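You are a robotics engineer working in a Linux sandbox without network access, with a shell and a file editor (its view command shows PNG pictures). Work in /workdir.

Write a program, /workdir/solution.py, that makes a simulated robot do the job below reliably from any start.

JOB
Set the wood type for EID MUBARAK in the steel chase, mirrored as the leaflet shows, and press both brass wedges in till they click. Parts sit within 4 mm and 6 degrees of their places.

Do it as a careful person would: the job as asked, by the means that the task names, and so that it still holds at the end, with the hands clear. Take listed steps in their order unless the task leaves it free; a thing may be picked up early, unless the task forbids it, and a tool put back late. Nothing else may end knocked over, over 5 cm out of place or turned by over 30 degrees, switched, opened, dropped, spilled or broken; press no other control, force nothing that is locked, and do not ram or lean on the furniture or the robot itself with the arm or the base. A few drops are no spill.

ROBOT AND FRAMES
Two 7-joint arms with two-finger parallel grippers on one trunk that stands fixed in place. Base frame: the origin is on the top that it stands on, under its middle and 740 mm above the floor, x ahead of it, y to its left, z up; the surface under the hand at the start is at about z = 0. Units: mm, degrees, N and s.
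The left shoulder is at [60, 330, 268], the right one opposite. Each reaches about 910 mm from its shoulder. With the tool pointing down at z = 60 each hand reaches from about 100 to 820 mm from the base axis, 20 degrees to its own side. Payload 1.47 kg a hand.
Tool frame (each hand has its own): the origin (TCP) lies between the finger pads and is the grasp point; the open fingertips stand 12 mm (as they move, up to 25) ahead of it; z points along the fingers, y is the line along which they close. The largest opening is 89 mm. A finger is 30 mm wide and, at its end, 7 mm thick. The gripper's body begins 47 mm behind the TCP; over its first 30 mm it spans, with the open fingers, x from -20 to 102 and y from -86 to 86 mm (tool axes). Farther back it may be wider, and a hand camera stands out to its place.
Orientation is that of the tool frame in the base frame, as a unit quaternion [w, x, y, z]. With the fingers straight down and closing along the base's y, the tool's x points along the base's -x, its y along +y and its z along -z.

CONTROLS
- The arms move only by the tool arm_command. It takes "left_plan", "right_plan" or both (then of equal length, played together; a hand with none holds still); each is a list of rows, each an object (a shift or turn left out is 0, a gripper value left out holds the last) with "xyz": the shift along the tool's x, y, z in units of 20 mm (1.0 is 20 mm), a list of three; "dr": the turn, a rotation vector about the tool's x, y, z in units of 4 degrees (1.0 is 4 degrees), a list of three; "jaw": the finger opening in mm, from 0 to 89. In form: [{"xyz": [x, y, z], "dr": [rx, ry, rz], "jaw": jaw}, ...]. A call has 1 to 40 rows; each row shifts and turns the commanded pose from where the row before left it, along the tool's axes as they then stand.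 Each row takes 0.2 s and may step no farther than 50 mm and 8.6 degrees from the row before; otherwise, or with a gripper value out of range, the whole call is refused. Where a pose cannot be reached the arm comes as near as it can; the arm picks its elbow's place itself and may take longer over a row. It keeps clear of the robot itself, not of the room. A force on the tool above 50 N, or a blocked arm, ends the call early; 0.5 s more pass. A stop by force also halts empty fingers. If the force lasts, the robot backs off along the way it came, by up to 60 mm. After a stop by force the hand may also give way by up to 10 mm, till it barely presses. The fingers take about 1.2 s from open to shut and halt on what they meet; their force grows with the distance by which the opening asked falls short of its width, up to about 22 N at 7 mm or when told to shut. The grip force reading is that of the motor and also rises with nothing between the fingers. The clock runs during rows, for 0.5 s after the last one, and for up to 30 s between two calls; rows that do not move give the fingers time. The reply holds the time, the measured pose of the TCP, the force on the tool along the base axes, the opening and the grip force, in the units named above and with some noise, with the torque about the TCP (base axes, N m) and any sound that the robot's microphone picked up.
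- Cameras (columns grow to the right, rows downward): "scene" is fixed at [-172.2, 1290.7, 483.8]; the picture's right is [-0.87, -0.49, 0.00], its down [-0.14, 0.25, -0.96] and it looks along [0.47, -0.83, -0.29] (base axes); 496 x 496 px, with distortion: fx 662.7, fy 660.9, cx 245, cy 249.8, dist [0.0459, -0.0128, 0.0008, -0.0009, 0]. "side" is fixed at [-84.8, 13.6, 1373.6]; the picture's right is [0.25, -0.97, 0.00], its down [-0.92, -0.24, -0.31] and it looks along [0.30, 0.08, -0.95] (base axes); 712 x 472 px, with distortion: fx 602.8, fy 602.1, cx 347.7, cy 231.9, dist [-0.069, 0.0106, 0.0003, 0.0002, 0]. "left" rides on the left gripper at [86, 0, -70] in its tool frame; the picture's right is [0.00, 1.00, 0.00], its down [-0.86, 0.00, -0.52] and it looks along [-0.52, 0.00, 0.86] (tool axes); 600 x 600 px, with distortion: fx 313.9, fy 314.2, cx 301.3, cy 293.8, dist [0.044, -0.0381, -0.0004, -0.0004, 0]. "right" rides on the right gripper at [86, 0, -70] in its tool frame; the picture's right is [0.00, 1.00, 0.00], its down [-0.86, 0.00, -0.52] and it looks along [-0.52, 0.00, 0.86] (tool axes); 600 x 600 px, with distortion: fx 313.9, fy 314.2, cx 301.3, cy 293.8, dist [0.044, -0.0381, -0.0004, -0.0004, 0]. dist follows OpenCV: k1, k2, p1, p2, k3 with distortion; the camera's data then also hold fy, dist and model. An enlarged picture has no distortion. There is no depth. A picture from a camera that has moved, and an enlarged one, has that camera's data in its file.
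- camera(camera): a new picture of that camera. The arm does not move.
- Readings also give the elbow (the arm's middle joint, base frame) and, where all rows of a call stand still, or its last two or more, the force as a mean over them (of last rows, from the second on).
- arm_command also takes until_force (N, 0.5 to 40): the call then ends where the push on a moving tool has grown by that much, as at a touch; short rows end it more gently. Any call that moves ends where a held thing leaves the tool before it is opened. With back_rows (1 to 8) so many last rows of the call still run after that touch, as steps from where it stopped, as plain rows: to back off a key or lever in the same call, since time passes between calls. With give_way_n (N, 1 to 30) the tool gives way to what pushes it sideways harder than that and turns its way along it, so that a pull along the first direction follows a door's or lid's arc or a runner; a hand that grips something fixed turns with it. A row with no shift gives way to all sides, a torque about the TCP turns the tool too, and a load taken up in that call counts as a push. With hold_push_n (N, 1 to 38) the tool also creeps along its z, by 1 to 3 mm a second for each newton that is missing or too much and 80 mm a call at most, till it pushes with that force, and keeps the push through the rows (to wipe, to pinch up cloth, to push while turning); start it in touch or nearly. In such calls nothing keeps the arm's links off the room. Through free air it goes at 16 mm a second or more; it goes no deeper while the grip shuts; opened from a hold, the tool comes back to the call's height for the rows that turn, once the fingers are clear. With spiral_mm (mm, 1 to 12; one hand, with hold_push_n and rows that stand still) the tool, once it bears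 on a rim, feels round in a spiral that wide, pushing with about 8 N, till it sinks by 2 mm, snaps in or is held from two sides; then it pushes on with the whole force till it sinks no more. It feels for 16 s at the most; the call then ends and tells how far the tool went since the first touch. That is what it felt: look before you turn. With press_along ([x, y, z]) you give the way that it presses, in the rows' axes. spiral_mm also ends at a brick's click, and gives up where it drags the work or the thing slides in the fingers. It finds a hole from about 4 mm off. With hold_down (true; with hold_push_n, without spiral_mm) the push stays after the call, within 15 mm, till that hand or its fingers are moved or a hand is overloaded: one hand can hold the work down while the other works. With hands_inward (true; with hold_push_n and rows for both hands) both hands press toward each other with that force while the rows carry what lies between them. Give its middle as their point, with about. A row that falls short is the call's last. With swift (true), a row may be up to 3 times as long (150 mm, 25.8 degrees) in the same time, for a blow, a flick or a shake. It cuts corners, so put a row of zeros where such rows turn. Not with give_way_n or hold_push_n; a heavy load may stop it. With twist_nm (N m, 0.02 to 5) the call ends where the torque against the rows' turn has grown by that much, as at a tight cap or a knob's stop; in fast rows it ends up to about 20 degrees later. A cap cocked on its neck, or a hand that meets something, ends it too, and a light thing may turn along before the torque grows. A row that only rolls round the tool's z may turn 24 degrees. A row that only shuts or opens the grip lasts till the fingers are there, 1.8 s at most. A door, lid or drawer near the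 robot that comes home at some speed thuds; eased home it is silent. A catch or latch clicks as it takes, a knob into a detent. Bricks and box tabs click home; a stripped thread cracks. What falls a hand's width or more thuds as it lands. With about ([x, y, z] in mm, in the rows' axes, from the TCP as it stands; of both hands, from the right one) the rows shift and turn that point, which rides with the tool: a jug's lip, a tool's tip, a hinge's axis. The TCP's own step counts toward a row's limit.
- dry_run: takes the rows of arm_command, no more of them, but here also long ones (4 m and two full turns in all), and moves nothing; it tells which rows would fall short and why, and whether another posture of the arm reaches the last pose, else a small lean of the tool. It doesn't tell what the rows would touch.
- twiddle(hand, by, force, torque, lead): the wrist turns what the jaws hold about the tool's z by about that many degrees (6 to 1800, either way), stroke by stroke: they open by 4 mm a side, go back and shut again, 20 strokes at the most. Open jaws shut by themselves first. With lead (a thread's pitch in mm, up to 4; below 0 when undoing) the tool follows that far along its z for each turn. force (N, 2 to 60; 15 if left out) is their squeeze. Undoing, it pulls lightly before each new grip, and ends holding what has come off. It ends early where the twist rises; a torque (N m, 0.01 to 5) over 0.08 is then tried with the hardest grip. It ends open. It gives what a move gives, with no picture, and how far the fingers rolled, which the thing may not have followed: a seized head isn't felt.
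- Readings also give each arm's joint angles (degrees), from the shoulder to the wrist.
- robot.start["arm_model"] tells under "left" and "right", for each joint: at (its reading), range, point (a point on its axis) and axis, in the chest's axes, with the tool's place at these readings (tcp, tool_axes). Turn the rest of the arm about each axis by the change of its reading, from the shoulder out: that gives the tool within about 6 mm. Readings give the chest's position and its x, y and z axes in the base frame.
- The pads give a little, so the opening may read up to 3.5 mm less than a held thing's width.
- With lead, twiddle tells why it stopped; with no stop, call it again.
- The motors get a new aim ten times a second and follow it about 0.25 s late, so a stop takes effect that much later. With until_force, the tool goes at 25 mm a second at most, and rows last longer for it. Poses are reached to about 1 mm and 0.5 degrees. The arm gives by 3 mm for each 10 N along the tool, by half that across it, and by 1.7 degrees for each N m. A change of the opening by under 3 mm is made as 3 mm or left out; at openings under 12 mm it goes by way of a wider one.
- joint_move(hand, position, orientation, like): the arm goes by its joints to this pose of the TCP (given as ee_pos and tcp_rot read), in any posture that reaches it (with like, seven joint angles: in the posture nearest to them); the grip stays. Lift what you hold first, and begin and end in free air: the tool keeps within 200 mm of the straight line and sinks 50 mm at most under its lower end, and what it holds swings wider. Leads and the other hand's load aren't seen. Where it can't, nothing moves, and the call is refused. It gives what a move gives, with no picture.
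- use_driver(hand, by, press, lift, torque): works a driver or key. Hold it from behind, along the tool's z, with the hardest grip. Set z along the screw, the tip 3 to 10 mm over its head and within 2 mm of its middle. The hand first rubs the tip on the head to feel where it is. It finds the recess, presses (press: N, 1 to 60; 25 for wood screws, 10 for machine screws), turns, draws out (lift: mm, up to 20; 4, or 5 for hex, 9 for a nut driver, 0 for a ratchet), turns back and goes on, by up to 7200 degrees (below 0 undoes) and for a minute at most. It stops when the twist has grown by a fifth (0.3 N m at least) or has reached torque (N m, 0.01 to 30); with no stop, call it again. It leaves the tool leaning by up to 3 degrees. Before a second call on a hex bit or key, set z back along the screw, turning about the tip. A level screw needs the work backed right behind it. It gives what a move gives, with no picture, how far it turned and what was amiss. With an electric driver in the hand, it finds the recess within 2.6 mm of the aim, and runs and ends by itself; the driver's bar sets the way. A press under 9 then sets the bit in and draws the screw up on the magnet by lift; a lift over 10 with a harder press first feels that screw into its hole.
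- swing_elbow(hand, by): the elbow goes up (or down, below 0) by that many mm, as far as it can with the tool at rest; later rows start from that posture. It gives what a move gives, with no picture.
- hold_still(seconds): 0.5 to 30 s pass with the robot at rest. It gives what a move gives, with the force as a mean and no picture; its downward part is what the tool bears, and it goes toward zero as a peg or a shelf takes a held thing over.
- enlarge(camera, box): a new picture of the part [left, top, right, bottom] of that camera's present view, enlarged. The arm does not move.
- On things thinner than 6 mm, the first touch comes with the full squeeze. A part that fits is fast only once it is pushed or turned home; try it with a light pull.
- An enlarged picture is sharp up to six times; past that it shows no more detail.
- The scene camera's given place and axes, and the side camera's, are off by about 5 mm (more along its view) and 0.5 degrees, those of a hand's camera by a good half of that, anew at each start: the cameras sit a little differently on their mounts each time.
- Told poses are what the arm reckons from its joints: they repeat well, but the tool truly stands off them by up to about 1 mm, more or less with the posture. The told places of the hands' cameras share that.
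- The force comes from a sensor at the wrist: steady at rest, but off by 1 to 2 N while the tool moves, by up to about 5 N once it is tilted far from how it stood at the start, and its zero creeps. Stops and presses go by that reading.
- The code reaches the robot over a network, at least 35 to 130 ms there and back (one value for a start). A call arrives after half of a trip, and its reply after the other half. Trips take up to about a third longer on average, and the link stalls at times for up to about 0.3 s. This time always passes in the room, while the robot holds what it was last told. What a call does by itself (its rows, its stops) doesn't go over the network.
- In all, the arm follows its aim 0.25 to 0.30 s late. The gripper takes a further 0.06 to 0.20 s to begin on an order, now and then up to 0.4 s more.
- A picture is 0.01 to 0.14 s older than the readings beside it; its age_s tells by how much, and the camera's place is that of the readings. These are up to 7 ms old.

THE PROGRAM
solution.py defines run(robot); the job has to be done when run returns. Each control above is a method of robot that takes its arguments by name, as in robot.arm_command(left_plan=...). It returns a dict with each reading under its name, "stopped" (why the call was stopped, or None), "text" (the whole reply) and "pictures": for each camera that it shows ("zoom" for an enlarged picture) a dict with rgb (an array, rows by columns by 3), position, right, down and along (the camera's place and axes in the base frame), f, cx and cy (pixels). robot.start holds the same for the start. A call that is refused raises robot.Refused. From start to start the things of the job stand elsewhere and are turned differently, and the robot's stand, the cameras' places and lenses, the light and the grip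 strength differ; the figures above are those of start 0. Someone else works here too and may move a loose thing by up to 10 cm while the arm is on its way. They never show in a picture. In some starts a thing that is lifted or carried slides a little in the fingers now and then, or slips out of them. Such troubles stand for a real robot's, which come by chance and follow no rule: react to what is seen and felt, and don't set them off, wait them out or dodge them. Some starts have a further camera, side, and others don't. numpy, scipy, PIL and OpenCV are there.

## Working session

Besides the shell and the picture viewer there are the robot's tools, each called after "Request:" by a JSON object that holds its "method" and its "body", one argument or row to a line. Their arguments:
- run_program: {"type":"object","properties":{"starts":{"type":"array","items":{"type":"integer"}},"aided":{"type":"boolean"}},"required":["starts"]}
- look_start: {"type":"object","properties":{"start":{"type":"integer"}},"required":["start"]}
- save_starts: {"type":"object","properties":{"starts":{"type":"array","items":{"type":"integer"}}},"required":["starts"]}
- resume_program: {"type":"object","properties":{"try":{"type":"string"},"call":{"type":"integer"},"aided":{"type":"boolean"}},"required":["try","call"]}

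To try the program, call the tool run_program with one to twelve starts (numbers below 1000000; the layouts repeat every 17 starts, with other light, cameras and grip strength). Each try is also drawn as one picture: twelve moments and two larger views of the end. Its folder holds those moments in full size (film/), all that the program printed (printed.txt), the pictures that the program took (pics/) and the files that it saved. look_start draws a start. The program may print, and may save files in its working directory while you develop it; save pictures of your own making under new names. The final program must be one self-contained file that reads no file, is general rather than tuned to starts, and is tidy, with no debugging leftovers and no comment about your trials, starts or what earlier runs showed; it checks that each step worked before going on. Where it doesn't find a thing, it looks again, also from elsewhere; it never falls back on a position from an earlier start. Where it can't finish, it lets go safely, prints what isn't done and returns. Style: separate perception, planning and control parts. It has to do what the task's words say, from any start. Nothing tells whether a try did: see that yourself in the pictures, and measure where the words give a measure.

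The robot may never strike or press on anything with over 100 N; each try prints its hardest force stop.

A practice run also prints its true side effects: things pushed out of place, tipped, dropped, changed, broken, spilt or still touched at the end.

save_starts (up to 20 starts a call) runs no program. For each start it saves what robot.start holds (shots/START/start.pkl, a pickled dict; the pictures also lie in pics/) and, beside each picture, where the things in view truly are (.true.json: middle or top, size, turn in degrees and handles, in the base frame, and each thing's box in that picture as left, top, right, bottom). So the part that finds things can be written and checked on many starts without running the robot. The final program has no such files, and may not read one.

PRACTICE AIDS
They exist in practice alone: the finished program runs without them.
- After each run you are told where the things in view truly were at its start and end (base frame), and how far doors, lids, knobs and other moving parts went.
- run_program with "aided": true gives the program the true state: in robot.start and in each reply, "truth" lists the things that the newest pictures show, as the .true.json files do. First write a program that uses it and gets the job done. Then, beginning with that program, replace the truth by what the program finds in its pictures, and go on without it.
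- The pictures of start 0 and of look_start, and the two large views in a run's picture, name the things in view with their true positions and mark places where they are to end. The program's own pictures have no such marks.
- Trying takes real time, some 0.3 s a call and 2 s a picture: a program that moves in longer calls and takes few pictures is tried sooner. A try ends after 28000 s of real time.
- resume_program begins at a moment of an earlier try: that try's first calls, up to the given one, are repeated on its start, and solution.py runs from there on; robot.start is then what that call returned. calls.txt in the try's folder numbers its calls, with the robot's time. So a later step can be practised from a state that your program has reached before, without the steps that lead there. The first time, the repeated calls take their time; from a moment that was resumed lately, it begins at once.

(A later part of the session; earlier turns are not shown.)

Request:
{"method": "resume_program", "body": {
  "try": "024_start43",
  "call": 1
}}

```text
start 43: the program ran to its end; ended at 75 s after 36 calls; force stops 0; side effects: none; picture: runs/026_start43/film.png
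truly, at the start (base frame, mm): steel type chase middle [324.0, 94.0, 8.0], turned -88.0 degrees; crescent type block middle [155.0, 41.0, 12.0], turned -95.0 degrees; letter e type block middle [443.0, 130.0, 12.0], turned 133.0 degrees; letter i type block middle [205.0, 22.0, 12.0], turned 44.0 degrees; letter d type block middle [305.0, 302.0, 20.0], turned -170.0 degrees; star type block middle [383.0, 436.0, 12.0], turned 66.0 degrees; letter m type block middle [458.0, -263.0, 12.0], turned 63.0 degrees; letter u type block middle [164.0, 280.0, 12.0], turned 156.0 degrees; letter b type block middle [113.0, -172.0, 12.0], turned -91.0 degrees; letter a type block middle [272.0, -148.0, 20.0], turned -104.0 degrees; letter r type block middle [204.0, 148.0, 12.0], turned -155.0 degrees; letter a type block middle [136.0, 115.0, 12.0], turned 47.0 degrees; letter k type block middle [187.0, 444.0, 12.0], turned -167.0 degrees; brass wedge middle [489.0, 315.0, 12.0], turned 0.0 degrees; brass wedge middle [274.0, -71.0, 16.0], turned -89.0 degrees; type board middle [309.0, -122.0, 4.0], turned -90.0 degrees
truly, at the end (base frame, mm): steel type chase middle [324.0, 94.0, 8.0], turned -88.0 degrees; crescent type block middle [155.0, 41.0, 12.0], turned -95.0 degrees; letter e type block middle [441.0, 121.0, 12.0], turned 134.0 degrees; letter i type block middle [205.0, 22.0, 12.0], turned 44.0 degrees; letter d type block middle [305.0, 302.0, 20.0], turned -170.0 degrees; star type block middle [383.0, 436.0, 12.0], turned 66.0 degrees; letter m type block middle [458.0, -263.0, 12.0], turned 63.0 degrees; letter u type block middle [164.0, 280.0, 12.0], turned 156.0 degrees; letter b type block middle [113.0, -172.0, 12.0], turned -91.0 degrees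; letter a type block middle [272.0, -148.0, 20.0], turned -104.0 degrees; letter r type block middle [204.0, 148.0, 12.0], turned -155.0 degrees; letter a type block middle [136.0, 115.0, 12.0], turned 47.0 degrees; letter k type block middle [187.0, 444.0, 12.0], turned -167.0 degrees; brass wedge middle [489.0, 315.0, 12.0], turned 0.0 degrees; brass wedge middle [274.0, -71.0, 16.0], turned -89.0 degrees; type leaflet middle [617.0, 147.0, 133.0], turned -90.0 degrees
same [ -25   40   31  155 -113  -60  -80] None got [ -59   75   67  146 -163  -32  -25] dev 55 dt 2.5 maxj 86
start higher [ -25   40   31  155 -113  -60  -80] None got [ -59   75   67  146 -164  -32  -24] dev 56 dt 3.0 maxj 84
start higher [ -25   40   31  155 -113  -60  -80] None got [ -59   75   67  146 -163  -32  -24] dev 56 dt 2.6 maxj 85
q2 [ -25   35   31  155 -113  -60  -80] None got [ -25   34   31  155 -113  -60  -80] dev 0 dt 1.4 maxj 32
q6 [ -25   40   31  155 -113  -55  -80] None got [ -25   39   31  155 -113  -55  -80] dev 1 dt 1.4 maxj 30
q6 [ -25   40   31  155 -113  -65  -80] refused got [ -16   10   14  137 -123  -28 -109] dev 37 dt 0.0 maxj 0
q5 [ -25   40   31  155 -105  -60  -80] None got [ -59   73   63  147 -151  -28  -34] dev 46 dt 2.4 maxj 75
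q4 [ -25   40   31  150 -113  -60  -80] None got [ -59   78   72  141 -172  -32  -16] dev 64 dt 2.6 maxj 94
sim 75 s, real 71 s, 35 calls
```

```bash
cd /workdir && wc -l src/*.py && cat src/20_arm.py src/21_space.py
```

```text
   174 src/00_head.py
   315 src/10_perception.py
   409 src/11_finding.py
   287 src/12_scene.py
   169 src/20_arm.py
   184 src/21_space.py
   281 src/22_steps.py
   115 src/30_control.py
   527 src/40_job.py
  2461 total


# ======================================================================================
# Planning
# ======================================================================================

# ---- The arms ----

FULL_OPENING = 88.8
FINGER_HALF_WIDTH = 15.0
# Balls (x, y, z, radius) round a gripper's body and camera in its tool frame, and round the mast.
BODY_BALLS = np.array([(0, -32, -66, 24), (0, 0, -66, 24), (0, 32, -66, 24), (0, -22, -100, 34), (0, 22, -100, 34),
                       (0, 0, -140, 44), (0, 0, -190, 44), (88, 0, -74, 20), (56, 0, -100, 14),
                       (-48, 0, -112, 22), (-48, 0, -135, 22)], float)
MAST_BALLS = np.array([(0, 0, 15, 52), (0, 0, 60, 48), (45, 0, 88, 38), (-70, 0, 88, 42)]
                      + [(5 - 0.36 * z, 0, 100 + z, 34) for z in range(0, 600, 40)] + [(-230, 0, 780, 150)], float)


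def tip_reach(opening):
    """How far the fingertips stand ahead of the TCP."""
    return np.sqrt(55 ** 2 - ((opening - 18) / 2) ** 2) - 29.5


def finger_balls(opening):
    """Balls round the two fingers and their links; the tips are drawn by points."""
    face, tip, edge = opening / 2, tip_reach(opening), FINGER_HALF_WIDTH
    one = [(x, face + y, tip, 0) for x in np.linspace(-edge, edge, 9) for y in (0, 7)]
    one += [(x, face + y, tip - z, 0) for x in (-edge, edge) for y in (0, 7) for z in (5, 10, 16, 24)]
    one += [(x, face + 10, tip - z, 4) for x in (-4, 4) for z in (12, 20, 28)]
    one += [(0, face + 10, tip - 42, 15), (0, face + 20, tip - 58, 14), (0, 56 + face / 3, -52, 16)]
    return np.vstack([one, np.array(one) * (1, -1, 1, 1)])


def hand_boxes(tool, opening):
    """Boxes round what of a hand hides things from its camera."""
    face, tip = opening / 2, tip_reach(opening)
    boxes = [Box(shift(0, 0, -100), np.array([23, 58, 54]))]
    for side in (-1, 1):
        boxes += [Box(shift(0, side * (face + 3.6), tip - 22), np.array([16, 4.1, 21])),
                  Box(shift(0, side * (face + 8), tip - 32), np.array([10, 5, 19])),
                  Box(shift(0, side * (face + 7), tip - 44) @ turn(X, side * 25) @ shift(z=-28), np.array([15, 10, 32]))]
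    return [Box(tool @ box.pose, box.half) for box in boxes]


def placed_balls(poses, balls):
    """The balls as they stand at each of the poses."""
    centres = balls[:, :3] @ poses[..., :3, :3].swapaxes(-1, -2) + poses[..., None, :3, 3]
    return np.concatenate([centres, np.broadcast_to(balls[:, 3:], centres.shape[:-1] + (1,))], -1)


def spin(axes, angles):
    return Rotation.from_rotvec(axes * np.asarray(angles)[..., None], degrees=True).as_matrix()


def turned(rotations, vectors):
    return (rotations @ vectors[..., None])[..., 0]


def swings_for(axis, a, b, product):
    """The two angles about an axis that give a this dot product with b; NaN where there are none."""
    fixed = dot(a, axis) * dot(b, axis)
    cosine = (product - fixed) / np.maximum(np.hypot(dot(a, b) - fixed, dot(axis, np.cross(a, b))), 1e-9)
    apart = np.degrees(np.arccos(np.where(np.abs(cosine) <= 1, cosine, np.nan)))
    return swing(axis, a, b) + np.stack([-apart, apart])


class Arm:
    """Kinematics of an arm whose first three axes meet at the shoulder, the fifth and sixth at the wrist.
    Postures are rows of seven joint angles."""

    def __init__(self, start, side):
        model = start["arm_model"][side]
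        chest = pose_of(start["chest position"], np.transpose(start["chest axes"]))
        self.rest, self.limits = np.array(model["at"]), np.array(model["range"]).T
        self.points, self.axes = apply(chest, model["point"]), unit(model["axis"] @ chest[:3, :3].T)
        self.tool = chest @ pose_of(model["tcp"], Rotation.from_matrix(np.transpose(model["tool_axes"])).as_matrix())
        self.shoulder, self.wrist = self.points[1], self.points[4]
        self.column = np.array([(*self.shoulder[:2], z, 50) for z in np.arange(30, self.shoulder[2], 30)]
                               + [(*self.shoulder[:2], -10, 68)])
        cross = np.cross(np.eye(3), self.axes[:, None])
        self.generators = np.zeros((7, 4, 4))
        self.generators[:, :3, :3], self.generators[:, :3, 3] = cross, -turned(cross, self.points)

    def joint_motions(self, changes):
        angles = np.radians(changes)[..., None, None]
        return np.eye(4) + np.sin(angles) * self.generators + (1 - np.cos(angles)) * (self.generators @ self.generators)

    def forward(self, postures):
        """The tool's pose, and a point on each joint's axis with that axis."""
        links = self.joint_motions(postures - self.rest)
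        for k in range(1, 7):
            links[..., k, :, :] = links[..., k - 1, :, :] @ links[..., k, :, :]
        return (links[..., 6, :, :] @ self.tool, turned(links[..., :3, :3], self.points) + links[..., :3, 3],
                turned(links[..., :3, :3], self.axes))

    def balls(self, postures):
        """Balls round the links from the shoulder to the wrist."""
        tool, points, axes = self.forward(postures)
        _, shoulder, upper, elbow, wrist, _, _ = np.moveaxis(points, -2, 0)
        _, lift, _, bend, roll, nod, _ = np.moveaxis(axes, -2, 0) * np.sign(self.axes[0, 2])
        forearm = wrist + roll * dot(elbow - wrist, roll)[..., None]
        chain = [(shoulder, 58), (shoulder + 75 * lift, 62), (0.6 * shoulder + 0.4 * upper + 50 * lift, 68),
                 (0.35 * shoulder + 0.65 * upper, 55), (upper - 40 * bend, 62), (elbow, 58), (elbow - 80 * bend, 60),
                 (0.85 * forearm + 0.15 * wrist - 35 * bend, 65), (0.55 * forearm + 0.45 * wrist, 50),
                 (0.28 * forearm + 0.72 * wrist - 55 * nod, 48), (wrist - 50 * nod, 50), (wrist + 5 * nod, 50),
                 (tool[..., :3, 3] - 255 * tool[..., :3, 2], 52)]
        return np.stack([np.concatenate([c, np.full(c.shape[:-1] + (1,), r)], -1) for c, r in chain], -2)

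    def postures(self, pose, spare=8.0):
        """Postures all over the range that put the tool at the pose."""
        a, rest = self.axes, self.rest
        last = np.arange(-172.0, 173.0, 4.0) - rest[6]
        rigid = pose @ inverse(self.tool) @ self.joint_motions(np.outer(-last, np.eye(7)[6]))[:, 6]
        reach = turned(rigid[:, :3, :3], self.wrist) + rigid[:, :3, 3] - self.shoulder
        lower, upper = self.wrist - self.points[3], self.points[3] - self.shoulder
        bend = swings_for(a[3], lower, upper, (dot(reach, reach) - lower @ lower - upper @ upper) / 2)[1]
        last, rigid, reach, bend = (v[np.isfinite(bend)] for v in (last, rigid[:, :3, :3], reach, bend))
        if not len(bend):
            return np.zeros((0, 7))
        elbow, way = spin(a[3], bend), unit(reach)
        folded = unit(turned(elbow, lower) + upper)
        aimed = spin(unit(folded + way), np.full(len(way), 180.0))
        swivels = swings_for(way, turned(aimed @ elbow, a[4]), turned(rigid, a[5]), a[4] @ a[5])
        which = np.nonzero(np.isfinite(swivels))[1]
        if not len(which):
            return np.zeros((0, 7))
        upper_arm = spin(way[which], swivels[np.isfinite(swivels)]) @ aimed[which]
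        second = swings_for(a[1], a[2], a[0], turned(upper_arm, a[2]) @ a[0]).ravel()
        which, upper_arm, second = (v[np.isfinite(second)] for v in (np.tile(which, 2), np.vstack([upper_arm] * 2), second))
        first = swing(a[0], turned(spin(a[1], second), a[2]), turned(upper_arm, a[2]))
        third = swing(a[2], a[1], turned((spin(a[0], first) @ spin(a[1], second)).swapaxes(1, 2) @ upper_arm, a[1]))
        hand = (upper_arm @ elbow[which]).swapaxes(1, 2) @ rigid[which]
        fifth = swing(a[4], a[5], turned(hand, a[5]))
        sixth = -swing(a[5], a[4], turned(hand.swapaxes(1, 2), a[4]))
        found = np.column_stack([first, second, third, bend[which], fifth, sixth, last[which]]) + rest
        middle = self.limits.mean(0)
        found = (found - middle + 180) % 360 - 180 + middle
        return found[self.spare(found) > spare]

    def spare(self, postures):
        """The angle that is left to the nearest joint limit."""
        return np.minimum(postures - self.limits[0], self.limits[1] - postures).min(-1)

    def discomfort(self, postures):
        """A cost, counted in seconds, for postures that are near a limit, stretched, folded, twisted or low."""
        near_limit = np.maximum(32 - np.minimum(postures - self.limits[0], self.limits[1] - postures), 0) / 12
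        elbow_height = self.forward(postures)[1][..., 3, 2]
        return (np.sum(near_limit ** 2, -1) + (np.maximum(60 - postures[..., 3], 0) / 12) ** 2
                + (np.maximum(postures[..., 3] - 146, 0) / 9) ** 2 + (np.maximum(-postures[..., 5], 0) / 30) ** 2
                + (postures[..., 2] / 70) ** 2 + (postures[..., 4] / 90) ** 2
                + (np.maximum(380 - elbow_height, 0) / 90) ** 2)

    def follow(self, postures, poses):
        """Takes each posture through the tool poses by the least joint motion.
        Gives the postures on the way, and for each whether it got through."""
        way, through = [], np.ones(len(postures), bool)
        for pose in poses:
            before = postures
            for _ in range(3):
                tool, points, axes = self.forward(postures)
                error = np.hstack([(pose[:3, 3] - tool[:, :3, 3]) / 300,
                                   np.radians(turn_vector(pose[:3, :3] @ tool[:, :3, :3].swapaxes(1, 2)))])
                effect = np.concatenate([np.cross(axes, tool[:, None, :3, 3] - points) / 300, axes], -1)
                damped = effect.swapaxes(1, 2) @ effect + 1e-4 * np.eye(6)
                postures = postures + np.degrees(effect @ np.linalg.solve(damped, error[..., None]))[..., 0]
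            through &= ((np.abs(error).max(1) < 0.002) & (self.spare(postures) > 4)
                        & (np.abs(postures - before).max(1) < 22))
            way.append(postures)
        return np.stack(way, 1), through


# ---- Free space, and ways through it ----

JOINT_SPEED = 46.0
WALL_BEHIND_LEAFLET = 190.0


def between(start, end, step=25.0, long_way=False):
    """Poses from the start (left out) to the end, on a straight line."""
    twist = turn_vector(end @ inverse(start))
    half = np.radians(np.linalg.norm(twist)) / 2
    yaw = 2 * np.degrees(np.arctan2(np.sin(half) * unit(twist)[2], np.cos(half)))
    lean = turn_vector(turn(Z, -yaw) @ end @ inverse(start))
    yaw -= 360 * np.sign(yaw) * long_way
    count = int(np.ceil(max(distance(start, end) / step, np.hypot(yaw, np.linalg.norm(lean)) / 8, 1e-3)))
    parts = np.arange(1, count + 1) / count
    poses = np.repeat(start[None], count, 0)
    poses[:, :3, :3] = spin(Z, parts * yaw) @ spin(lean, parts) @ start[:3, :3]
    poses[:, :3, 3] += np.outer(parts, end[:3, 3] - start[:3, 3])
    return poses


def ball_gaps(balls, others):
    apart = np.sqrt(np.maximum(np.sum(balls[..., :, None, :3] ** 2, -1) + np.sum(others[..., None, :, :3] ** 2, -1)
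                               - 2 * balls[..., :3] @ others[..., :3].swapaxes(-1, -2), 0))
    return (apart - balls[..., :, None, 3] - others[..., None, :, 3]).min((-1, -2))


def backdrop(leaflet):
    """Boxes for the leaflet on its stand and for the wall behind it, each with the gap to keep."""
    width, height = LEAFLET_SIZE
    sheet = leaflet @ turn(X, -LEAFLET_LEAN) @ shift(0, 60, height / 2)
    wall = leaflet @ shift(0, WALL_BEHIND_LEAFLET + 1000, 0)
    return [(Box(sheet, np.array([width / 2, 60, height / 2])), 9.0), (Box(wall, np.array([4000, 1000, 4000])), 25.0)]


class Space:
    """The room that one arm has. Its measures tell the slack in mm; below zero something is too near."""

    def __init__(self, arm, tall, low, balls, opening=FULL_OPENING, load=None):
        self.arm, self.tall, self.low, self.balls = arm, tall, low, balls
        self.hand = np.vstack([BODY_BALLS, finger_balls(opening)])
        self.load = None if load is None else np.pad(corners(load), ((0, 0), (0, 1)))

    def hand_slack(self, poses, loaded=False):
        hand = np.vstack([self.hand, self.load]) if loaded and self.load is not None else self.hand
        balls = placed_balls(poses, hand)
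        centres, radii = balls[..., :3], balls[..., 3]
        bulky = np.minimum(radii, 4)
        slack = centres[..., 2] - radii - bulky - 2
        for box, gap in self.tall:
            slack = np.minimum(slack, box_distance(box, centres) - radii - gap)
        near = centres[..., 2] - radii < 60
        if near.any():
            points, margins, least = centres[near], radii[near] + bulky[near] + 1, slack[near]
            around = Box(shift(*(points.max(0) + points.min(0)) / 2), np.ptp(points, axis=0) / 2 + 60)
            for box in self.low:
                if box_distance(around, box.pose[:3, 3]) < np.linalg.norm(box.half):
                    least = np.minimum(least, box_distance(box, points) - margins)
            slack[near] = least
        return np.minimum(slack.min(-1), ball_gaps(balls, np.vstack([self.balls, self.arm.column])) - 6)

    def arm_slack(self, postures):
        balls = self.arm.balls(postures)
        centres, radii = balls[..., :3], balls[..., 3]
        slack = centres[..., 2] - radii - 45
        for box, gap in self.tall:
            slack = np.minimum(slack, box_distance(box, centres) - radii - gap - 12)
        outer = np.concatenate([placed_balls(self.arm.forward(postures)[0], BODY_BALLS), balls[..., -4:, :]], -2)
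        return np.min([slack.min(-1), ball_gaps(balls, self.balls) - 10, ball_gaps(outer, balls[..., :4, :]) + 5,
                       ball_gaps(balls[..., -6:, :], self.arm.column)], 0)

    def slack(self, postures):
        return np.minimum(self.arm_slack(postures), self.hand_slack(self.arm.forward(postures)[0], True))

    def stances(self, pose, onward=(), most=14):
        """Postures at a pose from which the arm can also go on through the onward poses, with those that
        it ends in and the costs."""
        postures = self.arm.postures(pose)
        costs = self.arm.discomfort(postures) if len(postures) else np.zeros(0)
        if len(postures):
            costs[self.arm_slack(postures) < 0] = np.inf
        chosen = []
        while len(chosen) < most and costs.min(initial=np.inf) < 25:
            chosen.append(postures[costs.argmin()])
            costs[np.abs(postures - chosen[-1]).max(1) < 18] = np.inf
        if not chosen:
            return np.zeros((0, 7)), np.zeros((0, 7)), np.zeros(0)
        way, through = self.arm.follow(np.array(chosen), [pose, *onward])
        through &= self.arm_slack(way).min(1) > 0
        first, last = way[through, 0], way[through, -1]
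        return first, last, (self.arm.discomfort(way[:, 0]) + self.arm.discomfort(way[:, -1]))[through] / 2

    def can_follow(self, posture, poses):
        way, through = self.arm.follow(posture[None], poses)
        return through[0] and self.arm_slack(way).min() > min(-5, self.arm_slack(posture) - 5)

    def level_route(self, posture, start, goal, onward):
        """Tool poses that lead to the goal without a change of posture, and leave the arm able to go on."""
        least = min(4, self.hand_slack(np.array([start, goal]), True).min() - 1)
        outward = unit(((start + goal)[:3, 3] / 2 - self.arm.shoulder) * (1, 1, 0))
        routes = []
        for long_way in (False, True)[:1 + (angle_between(start, goal) > 70)]:
            for bulge in (0 * Z, 30 * Z, 60 * X, 70 * outward, -60 * X + 30 * Z, 130 * X, 150 * outward, 110 * Z):
                poses = between(start, goal, 34, long_way)
                poses[:, :3, 3] += np.outer(np.sin(np.pi * np.arange(1, len(poses) + 1) / len(poses)), bulge)
                if len(poses) * 14 < np.linalg.norm(bulge) or self.hand_slack(poses, True).min() < least:
                    continue
                way, through = self.arm.follow(posture[None], [*poses, *onward])
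                if through[0] and self.arm_slack(way).min() > min(0, self.arm_slack(posture) - 2):
                    routes.append((0.2 * len(poses) + self.arm.discomfort(way[0, -1]), poses))
                    break
        return min(routes, key=lambda route: route[0], default=(np.inf, None))

    def tool_way(self, start, end):
        """Tool poses that take the arm from one posture to about another as a joint move would, or None."""
        parts = np.linspace(0, 1, int(np.abs(end - start).max() / 5) + 2)[1:]
        poses = self.arm.forward(start + np.outer(parts, end - start))[0]
        way, through = self.arm.follow(start[None], poses)
        is_like = through[0] and np.abs(way[0, -1] - end).max() < 35
        return poses if is_like and self.can_follow(start, poses) else None

    def joint_way_is_free(self, start, end, least):
        parts = np.linspace(0, 1, int(np.abs(end - start).max() / 4) + 3)
        postures = start + np.outer(parts, end - start)
        places = self.arm.forward(postures)[0][:, :3, 3]
        way = unit(places[-1] - places[0])
        astray = places - places[0] - np.outer(np.clip((places - places[0]) @ way, 0, (places[-1] - places[0]) @ way), way)
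        if np.linalg.norm(astray, axis=1).max() > 170 or places[:, 2].min() < min(places[[0, -1], 2]) - 35:
            return False
        from_ends = np.minimum(parts, 1 - parts) * np.abs(end - start).max()
        return bool(np.all(self.slack(postures) > least + np.minimum(0.5 * from_ends, 14)))

    def waypoints(self, start, goal, count, seed):
        """Postures that may lie on a way between two: above the ends, tucked in, and so many by chance."""
        nodes = []
        for posture in (start, goal):
            pose = self.arm.forward(posture)[0]
            outward = unit((pose[:3, 3] - self.arm.shoulder) * (1, 1, 0))
            for offset in (90 * Z, 180 * Z, 120 * Z + 80 * X, 120 * Z - 80 * X, 60 * Z + 110 * outward):
                way, through = self.arm.follow(posture[None], between(pose, shift(*offset) @ pose, 40))
                nodes += list(way[through, -1])
        for part in (0, 0.25, 0.5, 0.75, 1):
            middle = start + part * (goal - start)
            tucked = np.array([middle[0], -25, 0, 120, 0, 85, middle[6]])
            nodes += [middle + share * (tucked - middle) for share in (0, 0.35, 1) if share or 0 < part < 1]
        chance = np.random.default_rng(seed)
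        scattered = start + chance.uniform(0, 1, (count, 1)) * (goal - start) + chance.normal(0, 25, (count, 7))
        return np.vstack([nodes, scattered])

    def shortest_route(self, nodes, least, avoid):
        """The postures to pass from the first node to the second, itself the last; None if there is no way."""
        times = np.abs(nodes[:, None] - nodes).max(-1) / JOINT_SPEED + 1
        queue, reached = [(0.0, 0.0, [0])], set()
        while queue:
            _, spent, route = heapq.heappop(queue)
            last, ends = route[-1], nodes[route[-2:]]
            if last in reached or any(np.abs(ends - refused).max() < 8 for refused in avoid):
                continue
            if len(route) > 1 and not self.joint_way_is_free(*ends, least):
                continue
            if last == 1:
                return nodes[route[1:]]
            reached.add(last)
            for k in set(range(len(nodes))) - reached:
                so_far = spent + times[last, k]
                heapq.heappush(queue, (so_far + times[k, 1] * (k != 1), so_far, route + [k]))
        return None

    def joint_route(self, start, goal, avoid=()):
        """Postures to pass by joint moves on the way to the goal, itself the last; None if none are found.
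        The pairs of postures to avoid are moves that the robot has refused."""
        slack = self.slack(np.array([start, goal]))
        if slack[1] < -8:
            return None
        least = min(slack.min() - 1, 0)
        for count in (24, 200):
            nodes = self.waypoints(start, goal, count, len(avoid))
            nodes = nodes[(self.slack(nodes) > least + 8) & (self.arm.spare(nodes) > 8)]
            route = self.shortest_route(np.vstack([start, goal, nodes]), least, avoid)
            if route is not None:
                return route
        return None
```

```bash
cd /workdir && cat src/30_control.py
```

```text
# ======================================================================================
# Control
# ======================================================================================

class Hands:
    """The two arms with their grippers and cameras. Moves give the reason for a stop, or None."""

    def __init__(self, robot):
        self.robot = robot
        self.postures, self.sounds = {}, []
        self.note(robot.start, at_rest=True)
        self.aims = {side: self.tool(side) for side in SIDES}
        self.lenses = {side: robot.start["pictures"][side] for side in SIDES}
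        self.told_mounts = {side: inverse(self.tool(side)) @ Picture.told_pose(self.lenses[side]) for side in SIDES}
        self.mounts = dict(self.told_mounts)

    def note(self, reply, at_rest=False):
        self.reply, self.at_rest = reply, at_rest
        self.postures.update({side: np.array(reply[side + "_joint angles"]) for side in SIDES})
        if reply.get("heard"):
            self.sounds.append(str(reply["heard"]))
        return reply.get("stopped")

    def tool(self, side):
        quaternion = np.roll(self.reply[side + "_tcp_rot"], -1)
        return pose_of(self.reply[side + "_ee_pos"], Rotation.from_quat(quaternion).as_matrix())

    def opening(self, side):
        return self.reply[side + "_opening"]

    def holds(self, side, width):
        return -4.5 < self.opening(side) - width < 2.5

    def calibrate(self, side, shots):
        """Finds the camera's true place on its hand from the open fingers in its pictures."""
        pictures = [Picture(shot, self.told_mounts[side]) for shot in shots]
        found = fit(pictures, finger_rims(), np.eye(4), (4, 4, 4, 0.02, 0.02, 0.02), 6.0)
        if share(found) > 0.7:
            self.mounts[side] = shift(*-found.pose[:3, 3]) @ self.told_mounts[side]
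        return share(found) > 0.7

    def come_to_rest(self):
        if not self.at_rest:
            self.note(self.robot.hold_still(seconds=0.6), at_rest=True)

    def shoot(self, camera):
        self.come_to_rest()
        return self.robot.camera(camera=camera)["pictures"][camera]

    def as_picture(self, side, shot):
        tool = self.tool(side)
        return Picture(shot, tool @ self.mounts[side], hand_boxes(tool, self.opening(side)))

    def picture(self, side, middle=None, radius=None):
        """A picture from a hand's camera: all that it sees, or enlarged to this radius round a point."""
        if middle is None:
            return self.as_picture(side, self.shoot(side))
        self.come_to_rest()
        view = Picture(self.lenses[side], self.tool(side) @ self.mounts[side])
        half = int(np.clip(radius / view.pixel_size(middle), 50, view.size.min() / 2))
        column, row = np.clip(view.project(middle), half, view.size - half).astype(int).tolist()
        reply = self.robot.enlarge(camera=side, box=[column - half, row - half, column + half, row + half])
        return self.as_picture(side, reply["pictures"]["zoom"])

    def rows(self, side, poses):
        rows, last = [], self.aims[side]
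        for pose in poses:
            for stage in between(last, pose, 45):
                change, last = inverse(last) @ stage, stage
                rows.append({"xyz": (change[:3, 3] / 20).tolist(), "dr": (turn_vector(change) / 4).tolist()})
        return rows

    def shortfall(self, side, poses):
        """What the robot says against going through the poses; empty if it can."""
        reply = self.robot.dry_run(**{side + "_plan": self.rows(side, poses)[:40]})
        return " ".join(str(reply[key]) for key in reply if "fall short" in key)

    def follow(self, side, poses, jaw=None, until_force=None):
        rows = self.rows(side, poses)
        if jaw is not None:
            rows[0]["jaw"] = float(jaw)
        options = {} if until_force is None else {"until_force": until_force}
        stop = None
        while rows and not stop:
            stop = self.note(self.robot.arm_command(**{side + "_plan": rows[:40]}, **options))
            rows = rows[40:]
        tool = self.tool(side)
        if stop or distance(tool, poses[-1]) > 3 or angle_between(tool, poses[-1]) > 2.5:
            self.aims[side] = tool
            return stop or "fell short"
        self.aims[side] = poses[-1]
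        return None

    def feel_round(self, side, push, radius):
        """Presses a held part down and feels round in a spiral until it sinks."""
        down = -self.aims[side][2, :3]
        self.note(self.robot.arm_command(**{side + "_plan": [{}, {}]}, hold_push_n=push, spiral_mm=radius,
                                         press_along=down.tolist()))
        self.aims[side] = self.tool(side)

    def joint_move(self, side, pose, posture):
        quaternion = np.roll(Rotation.from_matrix(pose[:3, :3]).as_quat(), 1)
        try:
            stop = self.note(self.robot.joint_move(hand=side, position=pose[:3, 3].tolist(),
                                                   orientation=quaternion.tolist(), like=posture.tolist()))
        except self.robot.Refused:
            return "refused"
        arrived = not stop and distance(self.tool(side), pose) < 3
        self.aims[side] = pose if arrived else self.tool(side)
        return None if arrived else stop or "fell short"

    def set_jaw(self, side, opening):
        return self.note(self.robot.arm_command(**{side + "_plan": [{"jaw": float(np.clip(opening, 0, FULL_OPENING))}]}))
```

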